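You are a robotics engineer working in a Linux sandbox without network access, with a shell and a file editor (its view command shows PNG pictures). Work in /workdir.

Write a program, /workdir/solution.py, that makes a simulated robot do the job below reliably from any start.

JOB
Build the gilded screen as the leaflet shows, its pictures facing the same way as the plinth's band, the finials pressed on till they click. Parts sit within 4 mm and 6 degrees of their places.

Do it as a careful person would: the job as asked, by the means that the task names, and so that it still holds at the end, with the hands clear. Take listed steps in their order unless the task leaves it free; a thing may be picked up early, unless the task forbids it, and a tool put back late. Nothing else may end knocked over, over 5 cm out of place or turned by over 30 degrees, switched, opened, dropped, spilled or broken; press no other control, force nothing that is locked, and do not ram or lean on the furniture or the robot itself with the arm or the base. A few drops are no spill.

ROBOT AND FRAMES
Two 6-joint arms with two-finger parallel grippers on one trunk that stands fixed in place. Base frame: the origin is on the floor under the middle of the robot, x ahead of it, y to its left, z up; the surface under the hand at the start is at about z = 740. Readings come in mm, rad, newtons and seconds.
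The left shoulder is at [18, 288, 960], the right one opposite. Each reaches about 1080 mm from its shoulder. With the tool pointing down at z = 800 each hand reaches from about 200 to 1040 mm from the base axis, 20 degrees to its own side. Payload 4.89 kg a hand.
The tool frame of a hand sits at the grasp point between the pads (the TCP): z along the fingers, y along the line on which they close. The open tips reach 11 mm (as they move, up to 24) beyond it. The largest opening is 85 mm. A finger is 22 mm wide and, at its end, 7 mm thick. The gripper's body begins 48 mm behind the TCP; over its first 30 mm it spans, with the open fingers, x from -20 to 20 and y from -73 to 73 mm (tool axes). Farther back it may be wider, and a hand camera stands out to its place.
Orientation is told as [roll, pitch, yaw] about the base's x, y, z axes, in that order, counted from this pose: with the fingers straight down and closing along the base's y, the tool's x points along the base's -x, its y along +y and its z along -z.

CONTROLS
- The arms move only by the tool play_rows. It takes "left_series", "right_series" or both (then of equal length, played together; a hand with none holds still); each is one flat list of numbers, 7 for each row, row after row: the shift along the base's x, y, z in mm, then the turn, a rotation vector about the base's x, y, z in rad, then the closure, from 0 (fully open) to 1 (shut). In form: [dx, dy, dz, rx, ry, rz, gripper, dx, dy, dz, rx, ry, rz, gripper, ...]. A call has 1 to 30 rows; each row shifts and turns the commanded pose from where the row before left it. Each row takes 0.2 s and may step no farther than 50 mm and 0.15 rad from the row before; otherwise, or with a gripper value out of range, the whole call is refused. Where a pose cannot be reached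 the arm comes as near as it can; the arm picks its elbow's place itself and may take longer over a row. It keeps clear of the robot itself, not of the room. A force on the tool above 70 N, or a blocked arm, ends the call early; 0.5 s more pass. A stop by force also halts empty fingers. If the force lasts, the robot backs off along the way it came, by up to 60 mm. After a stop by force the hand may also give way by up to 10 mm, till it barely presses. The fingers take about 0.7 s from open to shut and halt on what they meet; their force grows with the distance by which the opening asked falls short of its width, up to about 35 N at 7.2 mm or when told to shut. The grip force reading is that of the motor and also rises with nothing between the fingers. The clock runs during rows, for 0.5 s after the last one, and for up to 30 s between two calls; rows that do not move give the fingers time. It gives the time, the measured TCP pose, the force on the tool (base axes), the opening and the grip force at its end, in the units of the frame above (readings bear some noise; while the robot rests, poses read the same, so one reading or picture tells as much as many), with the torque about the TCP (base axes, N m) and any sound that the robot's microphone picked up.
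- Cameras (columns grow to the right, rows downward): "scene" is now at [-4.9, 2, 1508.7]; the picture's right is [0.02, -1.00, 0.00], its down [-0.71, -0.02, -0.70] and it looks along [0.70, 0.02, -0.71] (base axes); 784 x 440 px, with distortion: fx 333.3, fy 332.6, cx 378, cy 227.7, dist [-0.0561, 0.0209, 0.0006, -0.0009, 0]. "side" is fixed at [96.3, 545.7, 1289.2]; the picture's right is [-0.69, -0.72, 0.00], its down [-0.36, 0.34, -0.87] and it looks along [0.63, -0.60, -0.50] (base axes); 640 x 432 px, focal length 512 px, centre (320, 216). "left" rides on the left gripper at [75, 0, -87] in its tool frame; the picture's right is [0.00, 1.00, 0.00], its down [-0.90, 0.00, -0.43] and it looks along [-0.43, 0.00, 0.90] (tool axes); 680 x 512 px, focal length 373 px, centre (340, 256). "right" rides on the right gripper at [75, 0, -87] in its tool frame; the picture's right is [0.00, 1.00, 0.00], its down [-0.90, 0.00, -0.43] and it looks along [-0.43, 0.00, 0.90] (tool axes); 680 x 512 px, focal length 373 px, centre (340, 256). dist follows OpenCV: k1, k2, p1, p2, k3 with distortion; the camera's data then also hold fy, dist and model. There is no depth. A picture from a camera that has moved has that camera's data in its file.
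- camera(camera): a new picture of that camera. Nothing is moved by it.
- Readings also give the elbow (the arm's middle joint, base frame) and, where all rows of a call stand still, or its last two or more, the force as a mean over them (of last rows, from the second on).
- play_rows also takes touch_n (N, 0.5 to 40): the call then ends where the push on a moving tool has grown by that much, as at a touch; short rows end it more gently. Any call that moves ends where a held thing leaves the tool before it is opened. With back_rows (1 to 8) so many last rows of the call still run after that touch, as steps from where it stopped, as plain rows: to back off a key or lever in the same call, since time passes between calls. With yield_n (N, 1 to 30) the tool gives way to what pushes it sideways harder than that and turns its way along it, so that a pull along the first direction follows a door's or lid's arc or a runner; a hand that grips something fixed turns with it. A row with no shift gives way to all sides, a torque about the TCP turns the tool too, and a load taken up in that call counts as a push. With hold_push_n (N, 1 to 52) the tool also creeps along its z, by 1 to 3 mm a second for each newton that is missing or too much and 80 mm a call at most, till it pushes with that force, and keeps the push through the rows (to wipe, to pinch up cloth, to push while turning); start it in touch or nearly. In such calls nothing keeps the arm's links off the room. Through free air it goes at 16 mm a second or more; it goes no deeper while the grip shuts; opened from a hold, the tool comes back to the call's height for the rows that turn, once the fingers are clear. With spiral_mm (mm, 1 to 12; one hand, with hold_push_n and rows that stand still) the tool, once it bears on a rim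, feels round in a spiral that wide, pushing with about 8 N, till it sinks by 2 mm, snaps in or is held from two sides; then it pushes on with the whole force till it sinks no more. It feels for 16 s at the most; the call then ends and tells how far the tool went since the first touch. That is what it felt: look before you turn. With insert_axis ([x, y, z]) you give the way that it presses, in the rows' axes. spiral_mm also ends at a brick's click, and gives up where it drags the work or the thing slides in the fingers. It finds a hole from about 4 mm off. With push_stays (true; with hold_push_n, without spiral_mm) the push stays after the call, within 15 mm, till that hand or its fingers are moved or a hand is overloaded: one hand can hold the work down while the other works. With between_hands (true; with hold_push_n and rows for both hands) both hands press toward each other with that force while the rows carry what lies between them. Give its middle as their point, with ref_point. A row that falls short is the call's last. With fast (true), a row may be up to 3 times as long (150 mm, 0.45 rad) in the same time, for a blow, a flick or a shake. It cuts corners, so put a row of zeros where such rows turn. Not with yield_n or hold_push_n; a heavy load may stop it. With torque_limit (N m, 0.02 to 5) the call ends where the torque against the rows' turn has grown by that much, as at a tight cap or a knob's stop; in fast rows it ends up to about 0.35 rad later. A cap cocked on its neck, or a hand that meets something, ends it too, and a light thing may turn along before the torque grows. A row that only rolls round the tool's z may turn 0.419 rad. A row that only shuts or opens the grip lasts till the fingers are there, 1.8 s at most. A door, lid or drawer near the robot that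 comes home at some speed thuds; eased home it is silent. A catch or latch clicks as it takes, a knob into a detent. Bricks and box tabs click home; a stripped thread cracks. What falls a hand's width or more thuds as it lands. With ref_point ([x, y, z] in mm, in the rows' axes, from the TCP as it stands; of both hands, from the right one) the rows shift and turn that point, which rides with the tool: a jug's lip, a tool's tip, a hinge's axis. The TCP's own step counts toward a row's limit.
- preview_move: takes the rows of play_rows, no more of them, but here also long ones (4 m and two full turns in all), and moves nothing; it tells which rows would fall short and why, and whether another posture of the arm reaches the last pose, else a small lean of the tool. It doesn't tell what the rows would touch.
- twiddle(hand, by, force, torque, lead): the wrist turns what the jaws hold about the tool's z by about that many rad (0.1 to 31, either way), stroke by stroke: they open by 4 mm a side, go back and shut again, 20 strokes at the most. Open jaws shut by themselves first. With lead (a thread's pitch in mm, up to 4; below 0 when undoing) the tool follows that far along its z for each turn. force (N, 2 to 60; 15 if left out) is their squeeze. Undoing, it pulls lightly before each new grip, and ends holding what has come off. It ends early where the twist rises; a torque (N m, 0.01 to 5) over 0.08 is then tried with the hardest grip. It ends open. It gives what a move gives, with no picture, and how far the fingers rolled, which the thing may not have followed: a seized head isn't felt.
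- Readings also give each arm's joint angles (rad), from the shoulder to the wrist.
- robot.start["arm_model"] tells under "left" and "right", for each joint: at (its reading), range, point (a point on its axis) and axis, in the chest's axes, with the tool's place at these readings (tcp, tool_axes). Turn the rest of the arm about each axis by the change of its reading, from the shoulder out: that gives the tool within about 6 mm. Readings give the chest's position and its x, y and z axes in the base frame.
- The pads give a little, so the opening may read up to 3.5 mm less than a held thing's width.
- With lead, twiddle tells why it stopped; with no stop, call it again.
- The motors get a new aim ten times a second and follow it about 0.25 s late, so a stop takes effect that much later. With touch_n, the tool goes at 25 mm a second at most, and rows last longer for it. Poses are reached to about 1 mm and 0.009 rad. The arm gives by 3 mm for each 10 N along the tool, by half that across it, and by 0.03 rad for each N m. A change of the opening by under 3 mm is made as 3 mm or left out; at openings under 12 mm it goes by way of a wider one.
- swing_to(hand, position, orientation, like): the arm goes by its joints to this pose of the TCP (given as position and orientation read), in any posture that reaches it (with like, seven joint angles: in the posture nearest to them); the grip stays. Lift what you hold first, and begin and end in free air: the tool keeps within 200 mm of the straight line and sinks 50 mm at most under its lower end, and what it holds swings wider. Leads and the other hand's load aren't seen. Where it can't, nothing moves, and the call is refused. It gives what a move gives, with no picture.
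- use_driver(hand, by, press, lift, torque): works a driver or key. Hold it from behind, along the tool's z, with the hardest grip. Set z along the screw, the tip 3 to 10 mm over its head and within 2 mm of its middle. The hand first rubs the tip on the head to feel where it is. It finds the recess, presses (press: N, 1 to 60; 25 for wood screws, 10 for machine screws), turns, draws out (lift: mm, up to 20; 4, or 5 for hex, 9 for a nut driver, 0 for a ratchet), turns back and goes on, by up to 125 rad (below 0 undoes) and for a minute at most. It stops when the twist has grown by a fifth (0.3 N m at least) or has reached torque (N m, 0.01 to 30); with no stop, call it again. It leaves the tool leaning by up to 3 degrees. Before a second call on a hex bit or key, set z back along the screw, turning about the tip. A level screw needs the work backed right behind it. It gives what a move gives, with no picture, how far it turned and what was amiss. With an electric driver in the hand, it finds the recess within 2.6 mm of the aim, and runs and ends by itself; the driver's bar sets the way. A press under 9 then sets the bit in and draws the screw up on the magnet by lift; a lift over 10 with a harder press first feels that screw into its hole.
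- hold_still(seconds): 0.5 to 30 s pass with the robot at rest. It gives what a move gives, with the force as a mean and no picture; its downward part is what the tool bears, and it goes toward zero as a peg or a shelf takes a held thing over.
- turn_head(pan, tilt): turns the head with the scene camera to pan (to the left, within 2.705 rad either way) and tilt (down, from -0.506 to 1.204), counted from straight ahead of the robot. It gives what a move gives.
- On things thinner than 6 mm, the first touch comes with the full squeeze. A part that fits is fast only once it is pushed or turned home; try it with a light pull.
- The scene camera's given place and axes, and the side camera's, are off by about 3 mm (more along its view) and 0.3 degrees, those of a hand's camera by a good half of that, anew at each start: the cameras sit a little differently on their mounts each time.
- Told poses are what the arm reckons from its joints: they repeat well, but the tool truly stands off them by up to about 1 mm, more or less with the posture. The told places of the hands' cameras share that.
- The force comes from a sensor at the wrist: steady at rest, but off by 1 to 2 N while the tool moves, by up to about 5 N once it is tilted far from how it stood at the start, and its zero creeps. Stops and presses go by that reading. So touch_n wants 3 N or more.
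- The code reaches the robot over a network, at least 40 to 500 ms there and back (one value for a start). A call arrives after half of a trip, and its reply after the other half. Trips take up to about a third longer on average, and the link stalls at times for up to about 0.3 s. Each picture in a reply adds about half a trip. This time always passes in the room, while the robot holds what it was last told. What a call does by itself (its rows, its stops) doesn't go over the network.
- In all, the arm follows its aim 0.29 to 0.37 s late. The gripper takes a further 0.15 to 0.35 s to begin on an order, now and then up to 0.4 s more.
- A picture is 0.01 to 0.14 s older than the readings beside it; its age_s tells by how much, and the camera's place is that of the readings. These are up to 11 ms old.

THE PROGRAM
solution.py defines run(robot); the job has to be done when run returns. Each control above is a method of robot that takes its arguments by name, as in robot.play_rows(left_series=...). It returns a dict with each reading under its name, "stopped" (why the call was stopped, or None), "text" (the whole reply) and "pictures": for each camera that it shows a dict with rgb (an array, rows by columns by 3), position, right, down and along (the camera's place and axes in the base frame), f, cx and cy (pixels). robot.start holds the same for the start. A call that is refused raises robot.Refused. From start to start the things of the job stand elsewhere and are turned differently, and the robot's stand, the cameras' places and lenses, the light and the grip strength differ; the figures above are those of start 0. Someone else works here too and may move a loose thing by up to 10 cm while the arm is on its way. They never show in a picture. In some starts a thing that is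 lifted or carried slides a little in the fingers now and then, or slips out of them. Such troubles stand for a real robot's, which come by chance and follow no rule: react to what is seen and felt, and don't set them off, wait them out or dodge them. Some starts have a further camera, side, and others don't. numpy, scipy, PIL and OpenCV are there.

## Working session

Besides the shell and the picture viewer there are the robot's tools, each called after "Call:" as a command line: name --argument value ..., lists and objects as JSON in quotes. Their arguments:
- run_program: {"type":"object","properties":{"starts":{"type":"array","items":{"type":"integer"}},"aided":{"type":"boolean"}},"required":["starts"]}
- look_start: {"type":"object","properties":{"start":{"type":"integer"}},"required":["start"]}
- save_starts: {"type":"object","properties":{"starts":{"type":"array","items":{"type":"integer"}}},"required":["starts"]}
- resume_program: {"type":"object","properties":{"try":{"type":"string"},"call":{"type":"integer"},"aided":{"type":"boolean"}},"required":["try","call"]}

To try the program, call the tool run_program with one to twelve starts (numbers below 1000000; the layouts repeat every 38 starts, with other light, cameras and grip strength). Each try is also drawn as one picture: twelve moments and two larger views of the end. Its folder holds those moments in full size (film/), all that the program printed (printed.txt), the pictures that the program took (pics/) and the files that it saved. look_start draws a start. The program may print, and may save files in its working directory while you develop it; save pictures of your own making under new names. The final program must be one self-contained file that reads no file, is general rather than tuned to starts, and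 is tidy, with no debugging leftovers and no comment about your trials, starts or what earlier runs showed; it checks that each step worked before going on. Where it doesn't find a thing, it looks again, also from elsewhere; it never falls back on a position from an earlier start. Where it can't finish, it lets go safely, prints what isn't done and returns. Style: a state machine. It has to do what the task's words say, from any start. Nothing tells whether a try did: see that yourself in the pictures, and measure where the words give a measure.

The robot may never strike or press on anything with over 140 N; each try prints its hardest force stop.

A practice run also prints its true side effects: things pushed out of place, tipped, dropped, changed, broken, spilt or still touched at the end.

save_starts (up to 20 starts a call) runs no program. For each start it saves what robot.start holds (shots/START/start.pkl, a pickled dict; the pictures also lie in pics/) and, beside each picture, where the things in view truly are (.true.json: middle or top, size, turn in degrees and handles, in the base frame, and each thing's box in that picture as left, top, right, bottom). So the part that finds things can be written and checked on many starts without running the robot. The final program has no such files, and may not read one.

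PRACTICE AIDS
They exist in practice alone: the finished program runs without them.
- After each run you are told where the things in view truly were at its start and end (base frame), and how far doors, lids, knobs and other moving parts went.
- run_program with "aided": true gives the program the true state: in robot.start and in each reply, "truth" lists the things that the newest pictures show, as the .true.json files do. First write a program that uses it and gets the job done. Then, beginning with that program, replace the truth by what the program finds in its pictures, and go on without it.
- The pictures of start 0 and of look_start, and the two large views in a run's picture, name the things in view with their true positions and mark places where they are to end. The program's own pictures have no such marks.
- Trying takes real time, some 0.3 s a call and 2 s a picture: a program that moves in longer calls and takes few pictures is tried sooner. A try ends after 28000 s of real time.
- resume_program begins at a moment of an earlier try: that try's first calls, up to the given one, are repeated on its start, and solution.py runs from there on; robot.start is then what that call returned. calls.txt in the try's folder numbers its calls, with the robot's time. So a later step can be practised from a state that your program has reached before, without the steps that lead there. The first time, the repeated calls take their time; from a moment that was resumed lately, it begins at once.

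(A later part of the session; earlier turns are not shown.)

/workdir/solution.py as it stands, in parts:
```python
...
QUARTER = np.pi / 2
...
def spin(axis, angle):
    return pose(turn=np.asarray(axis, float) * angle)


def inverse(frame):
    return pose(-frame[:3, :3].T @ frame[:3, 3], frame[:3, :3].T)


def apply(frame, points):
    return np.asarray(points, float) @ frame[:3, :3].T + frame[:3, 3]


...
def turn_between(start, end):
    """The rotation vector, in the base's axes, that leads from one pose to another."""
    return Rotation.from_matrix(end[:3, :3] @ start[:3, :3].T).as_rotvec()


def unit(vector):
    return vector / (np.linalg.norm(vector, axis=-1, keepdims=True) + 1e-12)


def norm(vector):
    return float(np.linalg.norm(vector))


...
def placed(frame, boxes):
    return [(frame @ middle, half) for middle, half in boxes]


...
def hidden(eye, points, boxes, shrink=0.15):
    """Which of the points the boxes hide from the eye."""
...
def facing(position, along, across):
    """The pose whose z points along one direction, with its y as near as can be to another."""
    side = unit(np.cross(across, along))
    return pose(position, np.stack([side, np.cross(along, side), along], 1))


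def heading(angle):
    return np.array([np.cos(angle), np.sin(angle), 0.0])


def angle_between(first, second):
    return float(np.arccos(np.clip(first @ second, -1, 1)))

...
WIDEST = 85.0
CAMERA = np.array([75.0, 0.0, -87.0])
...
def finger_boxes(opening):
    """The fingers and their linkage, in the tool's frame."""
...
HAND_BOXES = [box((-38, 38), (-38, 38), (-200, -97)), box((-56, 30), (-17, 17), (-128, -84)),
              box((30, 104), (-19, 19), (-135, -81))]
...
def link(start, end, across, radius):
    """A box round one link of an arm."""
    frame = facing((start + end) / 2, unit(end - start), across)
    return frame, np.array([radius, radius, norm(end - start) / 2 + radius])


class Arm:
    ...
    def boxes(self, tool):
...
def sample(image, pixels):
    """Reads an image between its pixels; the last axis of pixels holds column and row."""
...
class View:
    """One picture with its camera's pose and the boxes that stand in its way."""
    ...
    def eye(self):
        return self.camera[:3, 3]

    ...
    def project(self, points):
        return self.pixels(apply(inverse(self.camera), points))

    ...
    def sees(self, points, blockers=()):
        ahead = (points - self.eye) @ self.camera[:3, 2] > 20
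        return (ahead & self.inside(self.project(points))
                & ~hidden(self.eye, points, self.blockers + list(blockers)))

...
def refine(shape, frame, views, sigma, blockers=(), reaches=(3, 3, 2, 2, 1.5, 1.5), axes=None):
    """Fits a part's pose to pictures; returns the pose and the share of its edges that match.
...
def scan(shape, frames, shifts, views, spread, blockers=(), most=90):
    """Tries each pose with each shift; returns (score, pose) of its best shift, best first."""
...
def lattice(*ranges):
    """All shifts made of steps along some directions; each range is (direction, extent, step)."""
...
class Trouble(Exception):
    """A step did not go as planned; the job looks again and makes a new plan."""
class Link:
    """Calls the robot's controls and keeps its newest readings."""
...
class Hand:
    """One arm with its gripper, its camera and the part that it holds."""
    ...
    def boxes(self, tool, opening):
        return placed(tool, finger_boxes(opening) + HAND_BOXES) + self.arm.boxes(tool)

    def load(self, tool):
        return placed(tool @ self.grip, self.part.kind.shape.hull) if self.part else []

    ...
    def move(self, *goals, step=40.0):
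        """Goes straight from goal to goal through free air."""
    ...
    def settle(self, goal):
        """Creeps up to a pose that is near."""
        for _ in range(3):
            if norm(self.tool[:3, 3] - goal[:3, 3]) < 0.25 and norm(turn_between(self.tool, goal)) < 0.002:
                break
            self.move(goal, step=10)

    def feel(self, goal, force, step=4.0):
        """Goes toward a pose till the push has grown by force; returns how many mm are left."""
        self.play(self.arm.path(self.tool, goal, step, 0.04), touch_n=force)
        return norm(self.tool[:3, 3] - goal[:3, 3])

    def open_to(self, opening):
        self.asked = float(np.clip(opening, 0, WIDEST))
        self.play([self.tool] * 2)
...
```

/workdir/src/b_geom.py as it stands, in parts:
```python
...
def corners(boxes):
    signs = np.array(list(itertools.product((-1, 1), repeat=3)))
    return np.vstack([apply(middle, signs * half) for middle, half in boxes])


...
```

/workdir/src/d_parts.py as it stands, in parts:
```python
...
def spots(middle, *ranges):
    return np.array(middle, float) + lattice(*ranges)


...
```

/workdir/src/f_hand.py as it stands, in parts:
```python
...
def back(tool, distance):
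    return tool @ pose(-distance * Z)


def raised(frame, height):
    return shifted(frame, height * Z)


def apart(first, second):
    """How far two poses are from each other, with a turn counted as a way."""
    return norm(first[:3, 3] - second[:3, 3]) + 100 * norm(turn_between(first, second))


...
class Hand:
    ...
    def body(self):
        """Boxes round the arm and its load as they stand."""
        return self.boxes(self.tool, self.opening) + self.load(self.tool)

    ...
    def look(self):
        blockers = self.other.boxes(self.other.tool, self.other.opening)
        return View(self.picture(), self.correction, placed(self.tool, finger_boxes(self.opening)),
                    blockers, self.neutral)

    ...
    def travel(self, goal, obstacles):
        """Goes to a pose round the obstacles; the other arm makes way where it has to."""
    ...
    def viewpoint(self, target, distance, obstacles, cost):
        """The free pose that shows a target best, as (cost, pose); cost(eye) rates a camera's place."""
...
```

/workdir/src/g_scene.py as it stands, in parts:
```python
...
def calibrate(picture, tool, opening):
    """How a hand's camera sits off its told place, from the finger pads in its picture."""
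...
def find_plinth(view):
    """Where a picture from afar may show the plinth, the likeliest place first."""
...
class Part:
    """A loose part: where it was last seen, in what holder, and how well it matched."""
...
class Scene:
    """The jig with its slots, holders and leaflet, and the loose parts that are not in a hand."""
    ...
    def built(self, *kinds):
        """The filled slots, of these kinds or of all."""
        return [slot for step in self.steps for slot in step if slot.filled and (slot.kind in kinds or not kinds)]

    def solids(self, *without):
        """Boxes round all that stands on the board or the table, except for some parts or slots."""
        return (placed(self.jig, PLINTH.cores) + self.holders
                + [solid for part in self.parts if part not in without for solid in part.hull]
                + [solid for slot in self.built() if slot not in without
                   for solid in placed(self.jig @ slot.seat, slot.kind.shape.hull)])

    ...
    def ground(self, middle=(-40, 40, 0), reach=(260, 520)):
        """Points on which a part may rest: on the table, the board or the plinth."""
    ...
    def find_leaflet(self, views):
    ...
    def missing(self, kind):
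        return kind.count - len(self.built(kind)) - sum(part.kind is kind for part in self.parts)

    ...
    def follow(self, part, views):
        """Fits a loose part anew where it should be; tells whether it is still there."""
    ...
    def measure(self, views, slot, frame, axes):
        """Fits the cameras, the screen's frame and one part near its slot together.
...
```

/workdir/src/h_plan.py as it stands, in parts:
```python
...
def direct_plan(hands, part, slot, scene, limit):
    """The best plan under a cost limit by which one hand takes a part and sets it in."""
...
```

```bash
cd /workdir && cat > src/j_job.py <<'E'


# ------------------------------------------------------------------ the job

class State(enum.Enum):
    LOCATE = 'find the jig from afar'
    SURVEY = 'look over the whole table'
    CHOOSE = 'pick the next slot, its part and the grasp'
    APPROACH = 'come near the part and see where it lies'
    SEARCH = 'look round for a part that is not where it was'
    GRASP = 'take the part and lift it'
    CARRY = 'bring it over its slot'
    ALIGN = 'line it up by sight'
    INSERT = 'lower it by touch'
    RELEASE = 'let go and draw back'
    CHECK = 'see whether it sits'
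    RECOVER = 'get clear after a trouble'
    FINISH = 'take the hands away and report'
    DONE = 'done'


COST_LIMIT = 12.0


class Job:
    """The state machine: each state is a method that returns the next state."""

    def __init__(self, robot):
        self.link = Link(robot)
        self.hands = [Hand(side, self.link) for side in ('left', 'right')]
        self.hands[0].other, self.hands[1].other = self.hands[::-1]
        self.scene = None
        self.plan = None
        self.seat = None
        self.lost_at = None
        self.surveys = 0
        self.troubles = 0

    def run(self, state=State.LOCATE):
        while state is not State.DONE:
            try:
                state = getattr(self, state.name.lower())()
            except Trouble as trouble:
                print(f'While trying to {state.value}: {trouble}')
                self.troubles += 1
                state = State.RECOVER if self.troubles < 4 else State.FINISH

    @property
    def hand(self):
        return self.plan.legs[0].hand

    def park(self, *hands):
        for hand in hands:
            if apart(hand.tool, hand.home) > 20:
                hand.travel(hand.home, self.scene.obstacles())

    def look_from(self, targets):
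        """Takes a picture of each (point, direction of sight), with the hand that does it best."""
        views, obstacles, tours = [], self.scene.obstacles(), {hand: [] for hand in self.hands}
        for target, sight, distance in targets:
            offers = [(*hand.viewpoint(target, distance, obstacles,
                                       lambda eye: 4 * angle_between(unit(target - eye), sight)), hand)
                      for hand in self.hands]
            _, tool, hand = min(offers, key=lambda offer: offer[0] + norm(offer[2].arm.base - target) / 500)
            if tool is not None:
                tours[hand].append(tool)
        for hand, tools in tours.items():
            hand.asked = WIDEST
            while tools:
                tools.sort(key=lambda tool: apart(tool, hand.tool))
                hand.travel(tools.pop(0), obstacles)
                views.append((hand, hand.look()))
            self.park(hand)
        return views

    def locate(self):
        start = self.link.readings
        for hand in self.hands:
            hand.correction = calibrate(start['pictures'][hand.side], hand.tool, hand.opening)
        self.scene = Scene(find_plinth(View(start['pictures']['scene']))[0][0])
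        self.park(*self.hands)
        self.scene.find_leaflet([self.overview()])
        return State.SURVEY

    def overview(self):
        return View(self.link.call('camera', camera='scene')['pictures']['scene'])

    def survey(self):
        scene = self.scene
        rows = ((-140, 0.12), (-10, 0.6), (100, 0.2))
        targets = [(apply(scene.jig, (x, y, BOARD_TOP)), np.sin(lean) * heading(0.9 * self.surveys) - np.cos(lean) * Z, 300)
                   for x, lean in rows for y in (-330, -150, 30, 210, 390)]
        self.surveys += 1
        shots = self.look_from(targets)
        views = [view for _, view in shots]
        scene.jig = refine(PLINTH, scan(PLINTH, [scene.jig @ spin(Z, yaw) for yaw in np.arange(-4, 5) * 0.02],
                                        lattice((X, 24, 2), (Y, 24, 2)), views, 2)[0][1],
                           views, [3, 3, 3, 1e-4, 1e-4, 0.02])[0]
        board = apply(scene.jig, spots((-110, 0, BOARD_TOP), (X, 40, 10), (Y, 380, 10)))
        for hand in self.hands:
            tints = [sample(view.tint, view.project(board[view.sees(board)])) for owner, view in shots if owner is hand]
            hand.neutral = np.median(np.vstack(tints), 0)
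        for hand, view in shots:
            view.neutral = hand.neutral
        scene.find_leaflet(views + [self.overview()])
        self.take_stock(views, scene.ground())
        return State.CHOOSE

    def take_stock(self, views, ground):
        for kind in KINDS:
            if self.scene.missing(kind):
                self.scene.search(kind, views, ground)

    def choose(self):
        scene = self.scene
        slots = next((free for step in scene.steps for free in [[s for s in step if not s.filled]] if free), None)
        if slots is None:
            return State.FINISH
        parts = [part for part in scene.parts if part.kind in [slot.kind for slot in slots]]
        if parts:
            middle = np.mean([part.centre for part in parts], 0)
            for slot in sorted(slots, key=lambda slot: -norm(apply(scene.jig, slot.joint) - middle)):
                self.plan = None
                for part in parts:
                    if part.kind is slot.kind:
                        limit = self.plan.cost if self.plan else COST_LIMIT
                        self.plan = direct_plan(self.hands, part, slot, scene, limit) or self.plan
                if self.plan:
                    return State.APPROACH
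        return State.SURVEY if self.surveys < 3 else State.FINISH

    def approach(self):
        hand, part, leg, views = self.hand, self.plan.part, self.plan.legs[0], []
        hand.asked = leg.opening
        for distance in STANDOFFS:
            hand.travel(back(part.pose @ leg.grasp.tool, distance), self.scene.obstacles())
            views.append(hand.look())
            if not self.scene.follow(part, views):
                self.lost_at = part.centre
                self.scene.parts.remove(part)
                return State.SEARCH
        return State.GRASP

    def search(self):
        middle = apply(inverse(self.scene.jig), self.lost_at) * (1, 1, 0) + BOARD_TOP * Z
        targets = [(apply(self.scene.jig, middle + 50 * heading(turn)), unit(-0.5 * heading(turn) - Z), 280)
                   for turn in np.pi / 4 + np.arange(4) * QUARTER]
        self.take_stock([view for _, view in self.look_from(targets)], self.scene.ground(middle, (170, 170)))
        return State.CHOOSE

    def grasp(self):
        hand, part, grasp = self.hand, self.plan.part, self.plan.legs[0].grasp
        tool = part.pose @ grasp.tool
        hand.settle(back(tool, STANDOFFS[-1]))
        if hand.feel(tool, 5, step=3) > 2.5:
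            raise Trouble(f'the fingers met something beside the {part.kind.name}')
        hand.settle(tool)
        hand.open_to(0)
        if abs(hand.opening - grasp.width) > 3.5:
            raise Trouble(f'the fingers closed to {hand.opening:.0f} mm instead of {grasp.width:.0f} mm')
        self.scene.parts.remove(part)
        hand.part, hand.grip = part, inverse(grasp.tool)
        hand.move(raised(hand.tool, 40), step=8)
        return State.CARRY

    def tool_at(self, height):
        """The pose of the tool that holds the part so far above its seat."""
        twin = self.plan.twin
        if self.plan.slot.kind is FINIAL:
            held = self.hand.tool @ self.hand.grip
            twin = twin
        return raised(self.seat @ twin, height) @ inverse(self.hand.grip)

    def carry(self):
        slot, hand = self.plan.slot, self.hand
        self.seat = self.scene.jig @ slot.seat
        hand.travel(self.tool_at(slot.kind.stroke + HOVER), self.scene.obstacles())
        self.post_watcher()
        return State.ALIGN

    def post_watcher(self):
        """Brings the idle hand's camera to where it sees the joint from the side."""
        scene, slot, hand = self.scene, self.plan.slot, self.hand
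        kind, joint = slot.kind, apply(scene.jig, slot.joint)
        low = self.tool_at(self.plan.sink)
        swept = hand.body() + hand.boxes(low, WIDEST) + hand.boxes(back(low, 60), WIDEST)
        in_way = placed(hand.tool, finger_boxes(hand.opening) + HAND_BOXES) + scene.solids()
        held = corners(hand.load(hand.tool))
        marks = np.vstack([held[held[:, 2] < joint[2] + 60], joint + lattice((X, 12, 12), (Y, 12, 12)) + Z])
        own = unit(joint - apply(hand.tool, CAMERA))

        def cost(eye):
            sight = unit(joint - eye)
            return (4 * hidden(eye, marks, in_way).mean() + 2 * (sight @ own) ** 2 + 1.5 * sight[1] ** 2
                    + 2 * (sight[2] + 0.5) ** 2)

        _, tool = hand.other.viewpoint(joint + 5 * Z, max(200, 1.9 * kind.radius), scene.obstacles() + swept, cost)
        if tool is not None:
            hand.other.asked = WIDEST
            hand.other.travel(tool, scene.obstacles())

    def views_of_slot(self):
        joint = apply(self.scene.jig, self.plan.slot.joint)
        return [hand.look() for hand in (self.hand, self.hand.other)
                if hand is self.hand or norm(hand.tool[:3, 3] - joint) < 300]

    def align(self):
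        hand, slot = self.hand, self.plan.slot
        for _ in range(5):
            held, self.seat, quality = self.scene.measure(self.views_of_slot(), slot, hand.tool @ hand.grip, hand.tool)
            hand.grip = inverse(hand.tool) @ held
            goal = self.tool_at(slot.kind.stroke + 4)
            miss = apart(goal @ hand.grip, held)
            hand.settle(goal)
            if miss < 2.0:
                return State.INSERT
        raise Trouble(f'the {slot.kind.name} could not be lined up')

    def insert(self):
        hand, kind, sink = self.hand, self.plan.slot.kind, self.plan.sink
        if hand.feel(self.tool_at(kind.stroke - 6), 5, step=1) > 1.5:
            hand.move(self.tool_at(kind.stroke + 4), step=4)
            raise Trouble(f'the {kind.name} did not go in')
        hand.feel(self.tool_at(sink + 4), 8)
        hand.feel(self.tool_at(sink or -2), 5, step=1)
        if norm(hand.tool[:3, 3] - self.tool_at(sink)[:3, 3]) > 2.5:
            raise Trouble(f'the {kind.name} stuck on its way down')
        return State.RELEASE

    def release(self):
        hand, slot = self.hand, self.plan.slot
        hand.part = None
        hand.open_to(self.plan.legs[0].grasp.width + RELEASE)
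        slot.filled = True
        hand.move(back(hand.tool, 60), step=15)
        return State.CHECK

    def check(self):
        slot = self.plan.slot
        found, seat, quality = self.scene.measure(self.views_of_slot(), slot, self.seat @ self.plan.twin, UPRIGHT)
        self.park(self.hand.other)
        self.troubles = 0
        return State.CHOOSE

    def recover(self):
        hand = self.hand
        if hand.part and hand.opening >= 4:
            return State.ALIGN
        return State.FINISH

    def finish(self):
        left = [slot.kind.name for step in self.scene.steps for slot in step if not slot.filled]
        print('Not done: ' + ', '.join(left) if left else 'The screen is built.')
        return State.DONE


def run(robot):
    Job(robot).run()
E
cat > src/z_dev.py <<'E'


# ---- development layer: log, snapshots, recorder
import pickle, time, base64, traceback, sys
LOG = []
def log(*a): LOG.append(' '.join(str(np.round(x, 2).tolist()) if isinstance(x, (np.ndarray, float, np.floating)) else str(x) for x in a))
def rel(a, b):
    d = inverse(a) @ b
    return np.r_[d[:3, 3], np.degrees(Rotation.from_matrix(d[:3, :3]).as_rotvec())]
class Recorder:
    def __init__(self, robot):
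        self.robot, self.start, self.Refused, self.replies, self.n, self.now = robot, robot.start, robot.Refused, [], 0, 0
    def __getattr__(self, name):
        def call(**kw):
            self.n += 1
            try: r = getattr(self.robot, name)(**kw)
            except self.Refused as e:
                self.replies.append(('refused', str(e))); log('   #%d REFUSED' % self.n, name, e); raise
            rec = dict(r)
            if rec.get('pictures'): rec['pictures'] = {k: {a: b for a, b in p.items() if a != 'rgb'} for k, p in rec['pictures'].items()}
            self.replies.append((name, rec)); self.now = r.get('time_s', self.now)
            if name == 'play_rows':
                side = 'left' if 'left_series' in kw else 'right'; rows = np.reshape(kw[side + '_series'], (-1, 7))
                extra = {k: v for k, v in kw.items() if 'series' not in k}
                log('   #%d' % self.n, side[0], len(rows), 'rows', rows[:, :3].sum(0), extra or '', '->', np.array(r[side + '_position']), 'F', np.array(r[side + '_wrist_force']), 'w', r[side + '_width'], r['stopped'] or '',
                    {k: r[k] for k in r if 'sound' in k or 'heard' in k} or '')
            else: log('   #%d' % self.n, name, kw)
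            return r
        return call
KN = {k.name: k for k in KINDS}
def snapshot(job):
    s = job.scene
    return dict(jig=s.jig, holders=s.holders, leaflet=s.leaflet, parts=[(p.kind.name, p.pose, p.holder, p.quality) for p in s.parts],
                filled=[[x.filled for x in st] for st in s.steps], hands=[(h.correction, h.neutral, h.asked) for h in job.hands], surveys=job.surveys,
                model=job.link.readings['arm_model'], readings={k: v for k, v in job.link.readings.items() if k not in ('pictures', 'truth')})
def restore(job, d):
    s = job.scene = Scene(d['jig']); s.holders, s.leaflet = d['holders'], d['leaflet']
    s.parts = [Part(KN[n], *a) for n, *a in d['parts']]
    for st, f in zip(s.steps, d['filled']):
        for x, y in zip(st, f): x.filled = y
    for h, (c, n, a) in zip(job.hands, d['hands']): h.correction, h.neutral, h.asked = c, n, a
    job.surveys = d['surveys']
def traced(cls, name, after):
    f = getattr(cls, name)
    def g(self, *a, **k):
        before = copy.copy(a[0].pose) if name == 'follow' else None
        t = time.process_time(); r = f(self, *a, **k); after(self, a, r, before, time.process_time() - t); return r
    setattr(cls, name, g)
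traced(Scene, 'follow', lambda s, a, r, b, t: log('  follow', a[0].kind.name, r, 'q', a[0].quality, rel(b, a[0].pose)))
traced(Scene, 'measure', lambda s, a, r, b, t: log('  measure', len(a[0]), 'views q', r[2], 'part-seat', rel(r[1], r[0]), 'moved', rel(a[2], r[0]), 'anchor', rel(s.jig @ a[1].seat, r[1])[:2], 'jig', rel(np.eye(4), s.jig)[[0, 1, 2, 5]], '%.0fs' % t))
traced(Scene, 'search', lambda s, a, r, b, t: log('  search', a[0].name, [(apply(inverse(s.jig), p.centre).round().tolist(), round(float(p.quality), 2)) for p in s.parts if p.kind is a[0]], '%.0fs' % t))
class Stop(Exception): pass
def run(robot):
    rec = Recorder(robot); snaps = {}; t0 = time.time()
    if RESUME:
        d = pickle.loads(base64.b64decode(RESUME)); rec.start = dict(d['readings'], **robot.start)
    job = Job(rec); said = []
    if RESUME: restore(job, d)
    def wrap(state):
        f = getattr(job, state.name.lower())
        def g():
            log(state.name, 'call', rec.n, 't', rec.now, 'real', round(time.time() - t0))
            if state is State.CHOOSE:
                snaps[rec.n] = copy.deepcopy(snapshot(job))
                if len(job.scene.built()) >= STOP_AT: raise Stop
            try: r = f()
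            except Trouble as e:
                log('  TROUBLE', e); said.append(state.name[:3] + ':' + (job.plan.slot.kind.name[:4] if job.plan else '')); raise
            if state is State.CHOOSE and job.plan and r is State.APPROACH:
                p = job.plan; log('  plan', p.slot.kind.name, p.slot.seat[1, 3], 'cost', p.cost, 'sink', p.sink, 'from', apply(inverse(job.scene.jig), p.part.centre), [(l.hand.side, l.grasp.width, l.opening, l.grasp.tool[:3, 3].round(1).tolist(), l.grasp.tool[:3, 2].round(2).tolist()) for l in p.legs])
            return r
        setattr(job, state.name.lower(), g)
    for state in State:
        if state is not State.DONE: wrap(state)
    global print
    say = print; print = lambda *a: log('  PRINT', *a)
    try:
        job.run(State.CHOOSE if RESUME else State.LOCATE)
    except Stop:
        if 'experiment' in globals():
            try: experiment(job)
            except Exception: log(traceback.format_exc()); said.append('EXC')
    except Exception:
        log(traceback.format_exc()); said.append('EXC')
    print = say
    open('log.txt', 'w').write('\n'.join(LOG) + '\n'); pickle.dump(dict(snaps=snaps, replies=rec.replies, start={k: v for k, v in rec.start.items()}, resume=RESUME), open('rec.pkl', 'wb'))
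    say('built', len(job.scene.built()) if job.scene else 0, 'calls', rec.n, 't', round(rec.now), 'real', round(time.time() - t0), *said[:12])
E
cat > build.py <<'E'
"""build.py final | dev [stop=N] [resume=RUN:CALL] [exp=file]"""
import sys,glob,pickle,base64
src=''.join(open(f).read() for f in sorted(glob.glob('/workdir/src/[a-y]_*.py')))
if sys.argv[1]=='dev':
    o=dict(a.split('=') for a in sys.argv[2:]); res=None
    if 'resume' in o:
        r,c=o['resume'].split(':'); res=base64.b64encode(pickle.dumps(pickle.load(open(f'/workdir/runs/{r}/rec.pkl','rb'))['snaps'][int(c)])).decode()
    src+=f"\nSTOP_AT={o.get('stop',99)}\nRESUME={res!r}\n"+open('/workdir/src/z_dev.py').read()
    if 'exp' in o: src+='\n'+open(o['exp']).read()
open('/workdir/solution.py','w').write(src); compile(src,'solution.py','exec')
E
python build.py dev stop=4
```

```text
(no output)
```

Call:
run_program --starts '[0]'

```text
start 0: the program ran to its end; ended at 201 s after 151 calls; force stops 0; side effects: screen post4 is still touched; picture: runs/007_start0/film.png
truly, at the start (base frame, mm): grooved post middle [794.0, 315.0, 848.0], turned -90.0 degrees; grooved post middle [794.0, 260.0, 848.0], turned -90.0 degrees; grooved post middle [794.0, 205.0, 848.0], turned -90.0 degrees; grooved post middle [794.0, 150.0, 848.0], turned -90.0 degrees; short green panel middle [754.0, -390.0, 776.0], turned -90.0 degrees; gilded rail middle [657.0, 160.0, 760.0], turned -162.0 degrees; short green panel middle [699.0, -290.0, 776.0], turned -90.0 degrees; gilded rail middle [659.0, 238.0, 760.0], turned 178.0 degrees; short green panel middle [699.0, -390.0, 776.0], turned -90.0 degrees; gilded rail middle [728.0, 163.0, 760.0], turned -87.0 degrees; lily panel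 middle [809.0, -390.0, 792.0], turned -90.0 degrees; olive panel middle [754.0, -290.0, 792.0], turned -90.0 degrees; star panel middle [809.0, -290.0, 792.0], turned -90.0 degrees; top beam middle [568.0, -164.0, 761.0], turned -97.0 degrees; sun crest middle [639.0, -390.0, 789.0], turned -90.0 degrees; acorn finial middle [558.0, 330.0, 763.0], turned 111.0 degrees
truly, at the end (base frame, mm): grooved post middle [794.0, 315.0, 848.0], turned -90.0 degrees; grooved post middle [794.0, 260.0, 848.0], turned -90.0 degrees; grooved post middle [794.0, 205.0, 848.0], turned -90.0 degrees; grooved post middle [712.0, -169.0, 870.0], turned 85.0 degrees; short green panel middle [754.0, -390.0, 776.0], turned -90.0 degrees; gilded rail middle [657.0, 160.0, 760.0], turned -162.0 degrees; short green panel middle [699.0, -290.0, 776.0], turned -90.0 degrees; gilded rail middle [659.0, 238.0, 760.0], turned 178.0 degrees; short green panel middle [699.0, -390.0, 776.0], turned -90.0 degrees; gilded rail middle [728.0, 163.0, 760.0], turned -87.0 degrees; lily panel middle [809.0, -390.0, 792.0], turned -90.0 degrees; olive panel middle [754.0, -290.0, 792.0], turned -90.0 degrees; star panel middle [809.0, -290.0, 792.0], turned -90.0 degrees; top beam middle [568.0, -164.0, 761.0], turned -97.0 degrees; sun crest middle [639.0, -390.0, 789.0], turned -90.0 degrees; acorn finial middle [563.0, 331.0, 762.0], turned 34.0 degrees
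built 0 calls 151 t 201 real 330 ALI:post ALI:post ALI:post ALI:post
```

```bash
cd /workdir && cut -c1-230 runs/007_start0/log.txt | grep -v "#.*camera" | sed -n '22,100p'
```

```text
  search post [([79.0, 195.0, 62.0], 0.68), ([78.0, 305.0, 62.0], 0.65), ([78.0, 360.0, 62.0], 0.62), ([78.0, 250.0, 62.0], 0.6)] 6s
  search crest [([-76.0, -346.0, 14.0], 0.56)] 4s
  search green panel [([-15.0, -245.0, -6.0], 0.78), ([-15.0, -346.0, -5.0], 0.77), ([42.0, -346.0, -5.0], 0.76)] 2s
  search olive panel [([40.0, -245.0, 11.0], 0.7)] 4s
  search lily panel [([95.0, -346.0, 12.0], 0.61)] 1s
  search star panel [([94.0, -246.0, 11.0], 0.7)] 1s
  search beam [([-145.0, -119.0, -23.0], 0.76)] 14s
  search rail [([12.0, 208.0, -22.0], 0.68), ([-57.0, 283.0, -22.0], 0.58), ([-59.0, 204.0, -21.0], 0.58)] 11s
  search finial [([-160.0, 378.0, -20.0], 0.75), ([-128.0, 247.0, -20.0], 0.74), ([85.0, 133.0, -20.0], 0.74), ([-194.0, 65.0, -35.0], 0.65)] 4s
CHOOSE call 36 t 53.1 real 106
  plan post -123.0 cost 1.89 sink 0 from [78.52, 194.75, 61.9] [('left', 22, 44, [0.0, -3.9, 130.4], [0.0, 0.26, -0.97])]
APPROACH call 36 t 53.1 real 111
   #37 l 16 rows [322.69, -346.78, -83.67]  -> [792.3, 122.4, 995.5] F [-1.4, -0.5, 1.0] w 43.9  
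  follow post True q 0.67 [-2.04, 6.11, 2.45, 2.24, 0.4, 0.42]
   #39 l 3 rows [0.69, 16.63, -60.3]  -> [793.4, 139.4, 935.5] F [-1.3, -0.2, 1.0] w 43.9  
  follow post True q 0.63 [-0.28, -2.81, -2.8, -1.77, 0.04, 0.19]
GRASP call 40 t 90.3 real 134
   #41 l 2 rows [-0.54, 1.69, -2.78]  -> [792.3, 141.1, 932.5] F [-1.0, -0.3, 1.0] w 43.9  
   #42 l 2 rows [0.56, -0.01, 0.22]  -> [793.4, 141.2, 932.7] F [-1.3, -0.5, 0.8] w 43.9  
   #43 l 2 rows [-0.54, -0.11, 0.02]  -> [792.4, 140.9, 932.7] F [-1.0, -0.3, 1.2] w 43.9  
   #44 l 10 rows [0.55, 6.77, -24.1] {'touch_n': 5} -> [794.0, 147.8, 908.8] F [-0.5, -0.4, 1.3] w 43.9  
   #45 l 2 rows [-1.05, -0.13, -0.2]  -> [793.2, 148.3, 909.2] F [-1.6, -0.3, 1.0] w 43.9  
   #46 l 2 rows [-0.25, -0.63, -0.6]  -> [792.1, 147.2, 908.2] F [-0.6, -0.3, 1.0] w 43.9  
   #47 l 2 rows [0.85, 0.47, 0.4]  -> [792.7, 148.2, 908.1] F [-1.1, -0.4, 1.4] w 43.9  
   #48 l 2 rows [0.0, 0.0, 0.0]  -> [792.7, 148.2, 908.1] F [-1.1, -0.5, 1.6] w 22.1  
   #49 l 7 rows [0.0, 0.0, 40.0]  -> [792.8, 148.2, 948.8] F [-1.2, -0.6, -0.1] w 22.1  
CARRY call 49 t 104.3 real 147
   #50 l 26 rows [-76.75, -313.06, -4.6]  -> [715.2, -164.1, 943.8] F [0.4, 0.4, -0.2] w 22.1  
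   #51 r 11 rows [170.68, 281.18, -214.66]  -> [640.8, -188.7, 864.4] F [-0.4, -2.3, 0.7] w 85.2  
ALIGN call 51 t 113.5 real 161
  measure 2 views q 0.58 part-seat [2.71, 4.31, 32.06, -0.19, -0.38, -174.56] moved [0.97, -3.3, 0.22, 0.11, -0.34, 5.12] anchor [0.0, 0.0] jig [712.88, -46.75, 781.95, -0.27] 0s
   #54 l 2 rows [-2.96, -4.89, -8.06]  -> [712.8, -169.1, 935.3] F [0.5, 0.1, 0.0] w 22.1  
   #55 l 2 rows [-0.26, -0.39, 0.84]  -> [712.8, -170.1, 936.2] F [0.4, 0.3, -0.3] w 22.1  
   #56 l 2 rows [-0.26, 0.61, -0.06]  -> [711.8, -169.0, 936.3] F [0.4, 0.1, -0.2] w 22.1  
  measure 2 views q 0.64 part-seat [-1.58, -0.58, 26.47, -0.24, -0.73, 175.09] moved [0.71, 1.75, 0.89, -0.61, 0.27, -4.93] anchor [0.0, 0.0] jig [712.67, -47.71, 780.53, -0.25] 0s
   #59 l 2 rows [1.7, 1.76, -2.5]  -> [713.6, -167.5, 933.8] F [-0.2, 0.1, -0.4] w 22.1  
   #60 l 2 rows [-0.1, 0.26, 0.0]  -> [713.6, -167.5, 933.7] F [-0.1, 0.2, -0.4] w 22.1  
   #61 l 2 rows [-0.1, 0.26, 0.1]  -> [713.7, -166.6, 933.7] F [0.2, 0.5, -0.3] w 22.1  
  measure 2 views q 0.67 part-seat [0.22, 1.68, 21.97, 0.1, 0.69, -179.88] moved [-0.01, 0.14, -1.37, 0.04, -0.01, -0.2] anchor [-0.0, 0.0] jig [712.91, -47.79, 781.05, -0.27] 0s
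   #64 l 2 rows [-0.07, -0.68, 2.01]  -> [713.8, -167.7, 935.5] F [0.2, 0.3, -0.5] w 22.1  
   #65 l 2 rows [-0.17, 0.42, 0.21]  -> [713.8, -167.6, 936.4] F [0.5, -0.1, -0.5] w 22.1  
   #66 l 2 rows [-0.17, 0.32, -0.69]  -> [712.5, -166.7, 935.4] F [0.8, 0.2, -0.2] w 22.1  
  measure 2 views q 0.54 part-seat [-0.11, 1.13, 25.92, 0.06, 0.24, -174.97] moved [-0.83, -1.08, 2.35, -0.24, -0.02, 5.0] anchor [0.0, 0.0] jig [712.69, -47.44, 781.18, -0.19] 0s
   #69 l 2 rows [0.43, -0.82, -1.93]  -> [713.2, -167.7, 933.5] F [0.5, 0.5, -0.4] w 22.1  
   #70 l 2 rows [-0.27, 0.18, -0.03]  -> [713.2, -167.7, 933.5] F [0.3, 0.6, -0.9] w 22.1  
   #71 l 2 rows [-0.27, 0.18, -0.03]  -> [713.3, -166.8, 933.2] F [0.6, 0.1, -0.4] w 22.1  
  measure 2 views q 0.69 part-seat [-0.52, 0.31, 21.55, -0.16, 0.13, 175.24] moved [1.11, 0.77, -1.83, 0.24, 0.01, -5.03] anchor [0.0, 0.0] jig [712.78, -47.46, 781.51, -0.22] 0s
   #74 l 2 rows [0.47, -0.38, 2.45]  -> [713.1, -167.4, 936.3] F [0.5, 0.3, -1.2] w 22.1  
   #75 l 2 rows [0.67, 0.22, -0.65]  -> [714.1, -167.5, 935.0] F [0.8, 0.3, -0.5] w 22.1  
   #76 l 2 rows [-0.33, 0.32, 0.65]  -> [713.9, -167.3, 936.0] F [0.6, 0.0, -0.4] w 22.1  
  TROUBLE the post could not be lined up
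  PRINT While trying to line it up by sight: the post could not be lined up
RECOVER call 76 t 135.2 real 198
ALIGN call 76 t 135.2 real 198
  measure 2 views q 0.53 part-seat [1.47, 0.47, 26.4, 0.15, 0.31, -175.21] moved [-1.0, -0.85, 1.83, -0.24, -0.06, 5.03] anchor [-0.0, 0.0] jig [712.85, -47.25, 781.29, -0.25] 0s
   #79 l 2 rows [-1.03, -0.03, -2.41]  -> [712.4, -166.5, 933.0] F [0.3, 0.1, -0.5] w 22.1  
   #80 l 2 rows [0.47, -0.83, 0.59]  -> [713.6, -167.3, 934.0] F [0.0, 0.3, -0.9] w 22.1  
   #81 l 2 rows [-0.73, -0.03, -0.41]  -> [712.3, -167.6, 934.0] F [0.0, 0.3, -0.3] w 22.1  
  measure 2 views q 0.69 part-seat [-1.55, -1.5, 22.13, -0.04, 0.76, 174.89] moved [0.52, 0.91, -2.42, 0.2, 0.23, -4.67] anchor [-0.0, -0.0] jig [712.71, -47.58, 781.17, -0.21] 0s
   #84 l 2 rows [1.26, 0.48, 1.9]  -> [713.6, -167.8, 935.7] F [0.2, 0.0, -0.6] w 22.1  
   #85 l 2 rows [-0.04, 0.68, 0.2]  -> [713.8, -166.5, 935.9] F [-0.2, -0.2, -0.6] w 22.1  
   #86 l 2 rows [-0.24, -0.62, 0.0]  -> [713.9, -167.6, 935.5] F [0.1, 0.3, -0.6] w 22.1  
  measure 2 views q 0.55 part-seat [0.57, 1.34, 28.88, -0.78, -0.03, -175.13] moved [-0.34, -1.76, 5.2, 0.15, -0.46, 4.83] anchor [0.0, 0.0] jig [712.98, -47.35, 781.08, -0.35] 0s
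   #89 l 2 rows [-1.58, -1.42, -4.88]  -> [711.7, -168.5, 931.5] F [0.3, 0.5, 0.2] w 22.1  
   #90 l 2 rows [0.62, -0.52, -0.88]  -> [712.3, -168.8, 931.1] F [-0.5, 2.6, 2.5] w 22.1  
   #91 l 2 rows [0.02, -0.22, -0.48]  -> [712.4, -168.8, 931.0] F [-0.4, 2.5, 2.0] w 22.1  
  measure 2 views q 0.53 part-seat [0.42, 0.94, 25.74, -0.1, -0.64, 179.76] moved [-0.09, -0.76, 1.08, -0.39, 0.07, -0.06] anchor [0.0, 0.0] jig [712.78, -47.27, 780.8, -0.38] 0s
   #94 l 2 rows [-0.29, -0.05, -1.75]  -> [712.5, -169.1, 930.3] F [-0.3, 1.5, 4.6] w 22.1  
   #95 l 2 rows [-0.39, 0.25, -1.05]  -> [712.5, -168.6, 930.3] F [1.3, 1.7, 4.4] w 22.1  
   #96 l 2 rows [-0.39, -0.25, -1.05]  -> [712.3, -169.3, 930.2] F [1.5, 0.2, 5.7] w 22.1  
  measure 2 views q 0.54 part-seat [0.65, -0.2, 21.45, -0.65, -0.41, 179.83] moved [-0.2, -0.69, -3.69, -0.55, 0.3, -0.23] anchor [0.0, 0.0] jig [712.72, -47.47, 780.62, -0.36] 0s
   #99 l 2 rows [0.27, 0.79, 2.54]  -> [712.4, -168.6, 930.1] F [2.0, -0.5, 2.9] w 22.1  
   #100 l 2 rows [0.17, 0.09, 2.64]  -> [712.5, -168.7, 930.6] F [1.7, -0.4, 1.4] w 22.1  
   #101 l 2 rows [0.07, 0.19, 2.14]  -> [712.3, -168.3, 932.5] F [0.0, 0.2, -0.4] w 22.1  
  TROUBLE the post could not be lined up
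  PRINT While trying to line it up by sight: the post could not be lined up
RECOVER call 101 t 157.3 real 244
ALIGN call 101 t 157.3 real 244
  measure 2 views q 0.66 part-seat [-1.08, 0.76, 22.66, 0.24, -1.23, 175.04] moved [0.93, 0.05, -1.73, -0.72, 0.16, -4.76] anchor [0.0, 0.0] jig [711.76, -47.83, 780.0, -0.32] 0s
```

View /workdir/runs/007_start0/film.png

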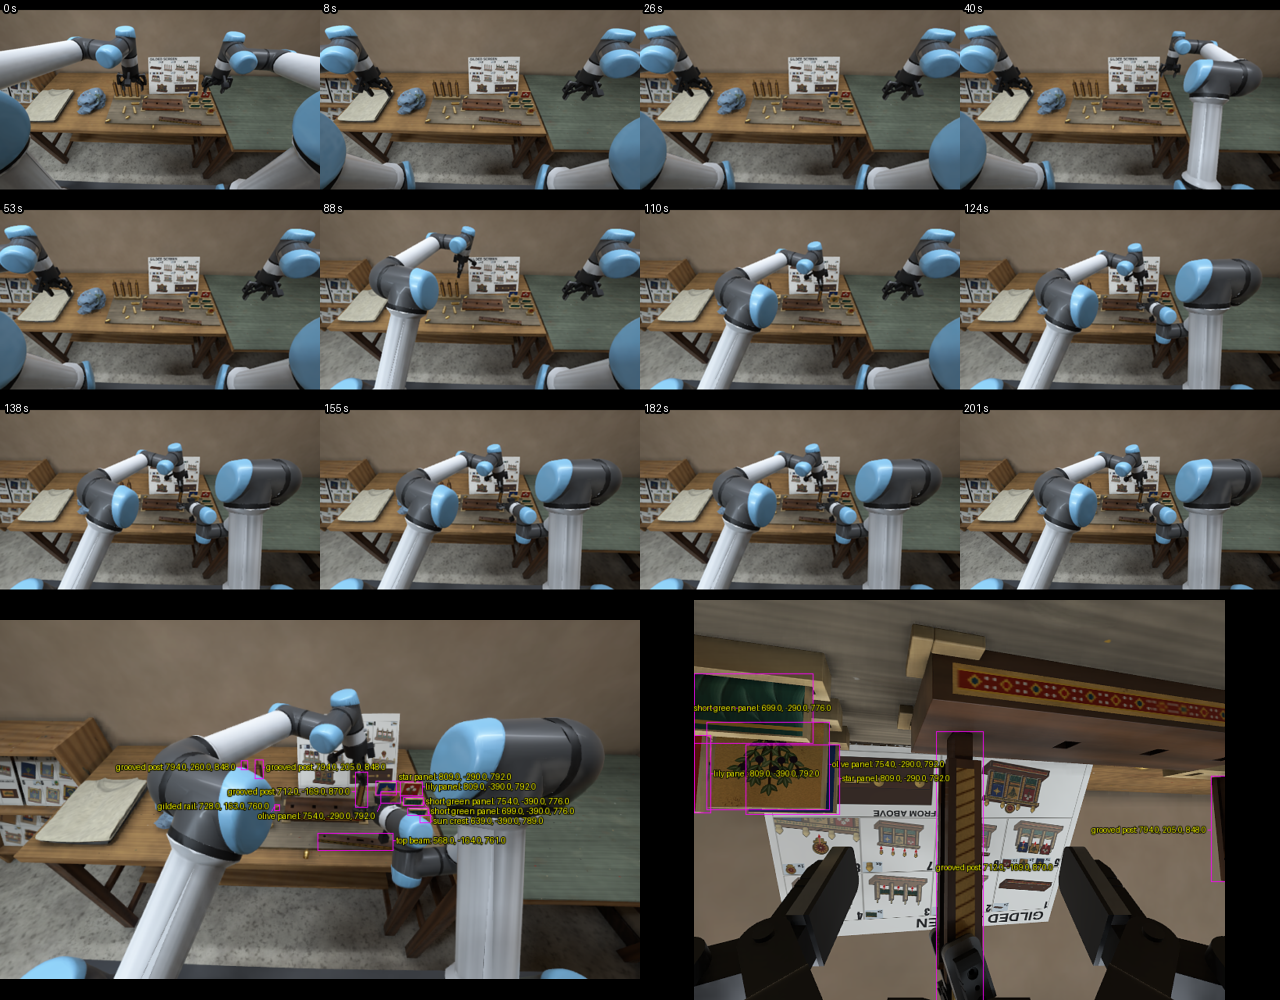

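```bash
cd /workdir && python - <<'E'
import re,pickle,numpy as np
R=pickle.load(open('runs/007_start0/rec.pkl','rb'))
cmd={s:np.array(R['start'][s+'_position'],float) for s in('left','right')}
print(open('runs/007_start0/calls.txt').read().split('\n')[44][:600])
for l in open('runs/007_start0/log.txt'):
    m=re.match(r'\s+#(\d+) (l|r) (\d+) rows (\[.*?\]).*-> (\[.*?\]) F (\[.*?\])',l)
    if m:
        s='left' if m[2]=='l' else 'right'; cmd[s]=cmd[s]+eval(m[4]); r=R['replies'][int(m[1])-1][1]
        if s=='left' and int(m[1])<102: print(m[1],m[4],np.round(eval(m[5])-cmd[s],1),r['left_orientation'],r['left_joint angles'][:4])
print(R['replies'][44][1]['text'])
E
```

```text
45 98.2 s play_rows
1 [-76.0, 344.8, 23.3] [-0.3 -0.6 -0.4] [0.002, -0.004, -0.002] [-0.45, -0.236, 0.0, 1.939]
4 [134.35, -119.81, -126.88] [ 0.9 -0.3  0.4] [-0.004, 0.132, 0.003] [-0.113, 0.262, 0.0, 1.74]
6 [34.89, -1.83, -10.55] [ 0.7 -0.7 -0.2] [-0.002, -0.339, 0.003] [-0.126, 0.194, 0.0, 2.035]
8 [-1.49, -179.62, 0.54] [ 0.5 -0.6  0.5] [0.003, -0.345, -0.005] [0.227, 0.304, 0.0, 1.887]
10 [-35.53, 1.2, 9.01] [ 0.3 -0.3  0.3] [-0.002, 0.131, 0.005] [0.195, 0.363, 0.0, 1.606]
12 [240.26, -2.55, 0.18] [ 0.6 -0.7  0.1] [0.001, 0.131, -0.004] [0.145, 0.974, 0.0, 0.581]
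14 [1.34, 180.34, 0.18] [-0.  -0.1  0.4] [0.001, 0.129, -0.004] [-0.075, 0.845, 0.0, 0.819]
16 [-373.8, 122.4, 127.1] [-0.3 -0.6  0.2] [-0.005, -0.002, 0.002] [-0.454, -0.234, 0.0, 1.936]
37 [322.69, -346.78, -83.67] [-0.4 -1.  -0.4] [-0.007, -0.256, 1.566] [0.291, 0.822, 0.0, 0.784]
39 [0.69, 16.63, -60.3] [-0.  -0.6 -0.1] [-0.007, -0.302, 1.566] [0.283, 0.836, 0.0, 0.915]
41 [-0.54, 1.69, -2.78] [-0.6 -0.6 -0.3] [0.002, -0.262, 1.573] [0.269, 0.827, 0.0, 0.934]
42 [0.56, -0.01, 0.22] [-0.  -0.5 -0.4] [-0.007, -0.27, 1.566] [0.272, 0.826, 0.0, 0.939]
43 [-0.54, -0.11, 0.02] [-0.5 -0.7 -0.4] [-0.007, -0.262, 1.574] [0.271, 0.822, 0.0, 0.944]
44 [0.55, 6.77, -24.1] [ 0.6 -0.5 -0.2] [0.002, -0.27, 1.564] [0.264, 0.84, 0.0, 0.976]
45 [-1.05, -0.13, -0.2] [0.8 0.1 0.4] [-0.007, -0.27, 1.574] [0.264, 0.833, 0.0, 0.99]
46 [-0.25, -0.63, -0.6] [-0.  -0.4  0. ] [0.002, -0.262, 1.573] [0.262, 0.834, 0.0, 0.986]
47 [0.85, 0.47, 0.4] [-0.3  0.2 -0.5] [-0.007, -0.271, 1.565] [0.264, 0.831, 0.0, 0.993]
48 [0.0, 0.0, 0.0] [-0.3  0.2 -0.5] [-0.007, -0.271, 1.565] [0.264, 0.833, 0.0, 0.993]
49 [0.0, 0.0, 40.0] [-0.2  0.2  0.2] [-0.007, -0.271, 1.565] [0.264, 0.808, 0.0, 0.932]
50 [-76.75, -313.06, -4.6] [-1.   0.9 -0.2] [0.004, -0.264, -1.573] [0.511, 0.92, 0.0, 0.789]
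54 [-2.96, -4.89, -8.06] [-0.5  0.8 -0.6] [0.003, -0.253, -1.665] [0.517, 0.946, 0.0, 0.75]
55 [-0.26, -0.39, 0.84] [-0.2  0.2 -0.5] [0.004, -0.262, -1.665] [0.517, 0.944, 0.0, 0.756]
56 [-0.26, 0.61, -0.06] [-1.   0.7 -0.4] [0.004, -0.262, -1.665] [0.517, 0.939, 0.0, 0.764]
59 [1.7, 1.76, -2.5] [-0.9  0.4 -0.4] [0.004, -0.271, -1.583] [0.513, 0.927, 0.0, 0.801]
60 [-0.1, 0.26, 0.0] [-0.8  0.2 -0.5] [0.004, -0.271, -1.583] [0.513, 0.927, 0.0, 0.801]
61 [-0.1, 0.26, 0.1] [-0.6  0.8 -0.6] [0.003, -0.262, -1.574] [0.515, 0.929, 0.0, 0.798]
64 [-0.07, -0.68, 2.01] [-0.4  0.4 -0.8] [0.003, -0.27, -1.574] [0.515, 0.925, 0.0, 0.801]
65 [-0.17, 0.42, 0.21] [-0.2  0.1 -0.1] [-0.005, -0.271, -1.581] [0.513, 0.93, 0.0, 0.785]
66 [-0.17, 0.32, -0.69] [-1.3  0.7 -0.4] [0.003, -0.271, -1.574] [0.513, 0.922, 0.0, 0.81]
69 [0.43, -0.82, -1.93] [-1.1  0.5 -0.4] [0.004, -0.27, -1.658] [0.511, 0.937, 0.0, 0.778]
70 [-0.27, 0.18, -0.03] [-0.8  0.3 -0.4] [0.005, -0.279, -1.667] [0.51, 0.935, 0.0, 0.784]
71 [-0.27, 0.18, -0.03] [-0.4  1.  -0.6] [0.004, -0.271, -1.658] [0.511, 0.935, 0.0, 0.782]
74 [0.47, -0.38, 2.45] [-1.1  0.8  0. ] [-0.004, -0.271, -1.578] [0.513, 0.929, 0.0, 0.792]
75 [0.67, 0.22, -0.65] [-0.8  0.5 -0.6] [0.005, -0.271, -1.57] [0.515, 0.925, 0.0, 0.803]
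76 [-0.33, 0.32, 0.65] [-0.6  0.4 -0.3] [0.005, -0.27, -1.58] [0.513, 0.925, 0.0, 0.798]
79 [-1.03, -0.03, -2.41] [-1.1  1.2 -0.9] [0.0, -0.271, -1.66] [0.51, 0.937, 0.0, 0.78]
80 [0.47, -0.83, 0.59] [-0.4  1.2 -0.5] [0.0, -0.271, -1.66] [0.511, 0.941, 0.0, 0.77]
81 [-0.73, -0.03, -0.41] [-1.   0.9 -0.1] [0.0, -0.279, -1.669] [0.51, 0.935, 0.0, 0.782]
84 [1.26, 0.48, 1.9] [-0.9  0.3 -0.3] [0.007, -0.269, -1.576] [0.515, 0.925, 0.0, 0.803]
85 [-0.04, 0.68, 0.2] [-0.7  0.9 -0.3] [-0.002, -0.268, -1.581] [0.513, 0.929, 0.0, 0.792]
86 [-0.24, -0.62, 0.0] [-0.3  0.4 -0.7] [-0.002, -0.268, -1.581] [0.513, 0.93, 0.0, 0.789]
89 [-1.58, -1.42, -4.88] [-1.   0.9  0.2] [0.008, -0.267, -1.663] [0.515, 0.935, 0.0, 0.785]
90 [0.62, -0.52, -0.88] [-1.   1.1  0.7] [0.007, -0.267, -1.672] [0.515, 0.941, 0.0, 0.777]
91 [0.02, -0.22, -0.48] [-0.9  1.4  1.1] [0.007, -0.267, -1.672] [0.515, 0.941, 0.0, 0.777]
94 [-0.29, -0.05, -1.75] [-0.5  1.1  2.1] [0.008, -0.268, -1.662] [0.515, 0.939, 0.0, 0.784]
95 [-0.39, 0.25, -1.05] [-0.1  1.4  3.2] [0.009, -0.284, -1.669] [0.51, 0.934, 0.0, 0.798]
96 [-0.39, -0.25, -1.05] [0.1 0.9 4.1] [0.009, -0.279, -1.667] [0.513, 0.937, 0.0, 0.792]
99 [0.27, 0.79, 2.54] [-0.1  0.8  1.5] [0.005, -0.286, -1.665] [0.51, 0.934, 0.0, 0.798]
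100 [0.17, 0.09, 2.64] [-0.2  0.6 -0.6] [-0.004, -0.283, -1.663] [0.508, 0.939, 0.0, 0.782]
101 [0.07, 0.19, 2.14] [-0.4  0.8 -0.9] [-0.004, -0.283, -1.663] [0.508, 0.937, 0.0, 0.784]
time_s: 98.2
left_position: [793.2, 148.3, 909.2]
left_orientation: [-0.007, -0.27, 1.574]
left_wrist_force: [-1.6, -0.3, 1.0]
left_torque: [0.01, -0.19, -0.06]
left_width: 43.9
left_finger_force: 0.1
left_joint angles: [0.264, 0.833, 0.0, 0.99, 1.756, 1.833, 1.847]
left_elbow: [361.9, 331.2, 1245.9]
right_position: [470.4, -470.0, 1079.0]
right_orientation: [-0.003, 0.004, 0.007]
right_wrist_force: [0.9, 0.5, 0.1]
right_torque: [-0.08, 0.14, 0.0]
right_width: 85.2
right_finger_force: 0.0
right_joint angles: [-0.449, -0.23, 0.0, 1.936, 1.703, 1.574, -0.456]
right_elbow: [-23.9, -371.9, 1374.0]
left joints allow a turn about the tool's z of: [4.887, -1.222]
chest position: [0.1, -0.1, 960.2]
chest axes: [[1.0, 0.0, 0.0], [0.0, 1.0, 0.0], [0.0, 0.0, 1.0]]
head pan, tilt: [0.024, 0.789]
```

```bash
cd /workdir && cat > x1.py <<'E'
def run(robot):
    link=Link(robot); h=Hand('left',link); out=[]
    h.move(facing((714,-100,1000),-Z,X))
    def step(d,n,name,rows=1,**k):
        a=h.tool; s=name+':'
        for i in range(n):
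            link.call('play_rows',left_series=(list(np.array(d)/rows)+[0])*rows,**k)
            s+=' '+','.join('%.1f'%v for v in np.r_[h.tool[:3,3]-a[:3,3]])+('/'+','.join('%.0f'%v for v in 1000*turn_between(a,h.tool)) if norm(turn_between(a,h.tool))>.0015 else '')
        out.append(s)
    step([.2,0,0,0,0,0],12,'x+')
    step([-.2,0,0,0,0,0],12,'x-')
    step([0,.2,0,0,0,0],12,'y+')
    step([0,-.2,0,0,0,0],12,'y-')
    step([0,0,-.2,0,0,0],12,'z-')
    step([0,0,0,.002,0,0],10,'rx+')
    step([0,0,0,-.002,0,0],10,'rx-')
    step([0,0,0,0,.002,0],10,'ry+')
    step([.2,0,0,0,0,0],8,'x+touch',touch_n=5)
    step([.2,0,0,0,0,0],8,'x+yield',yield_n=5)
    step([1.3,1.3,0,0,0,0],6,'xy')
    step([0,0,-5,0,0,0],6,'down',rows=5)
    open('log.txt','w').write('\n'.join(out))
E
cat src/[a-y]_*.py x1.py > solution.py
```

```text
(no output)
```

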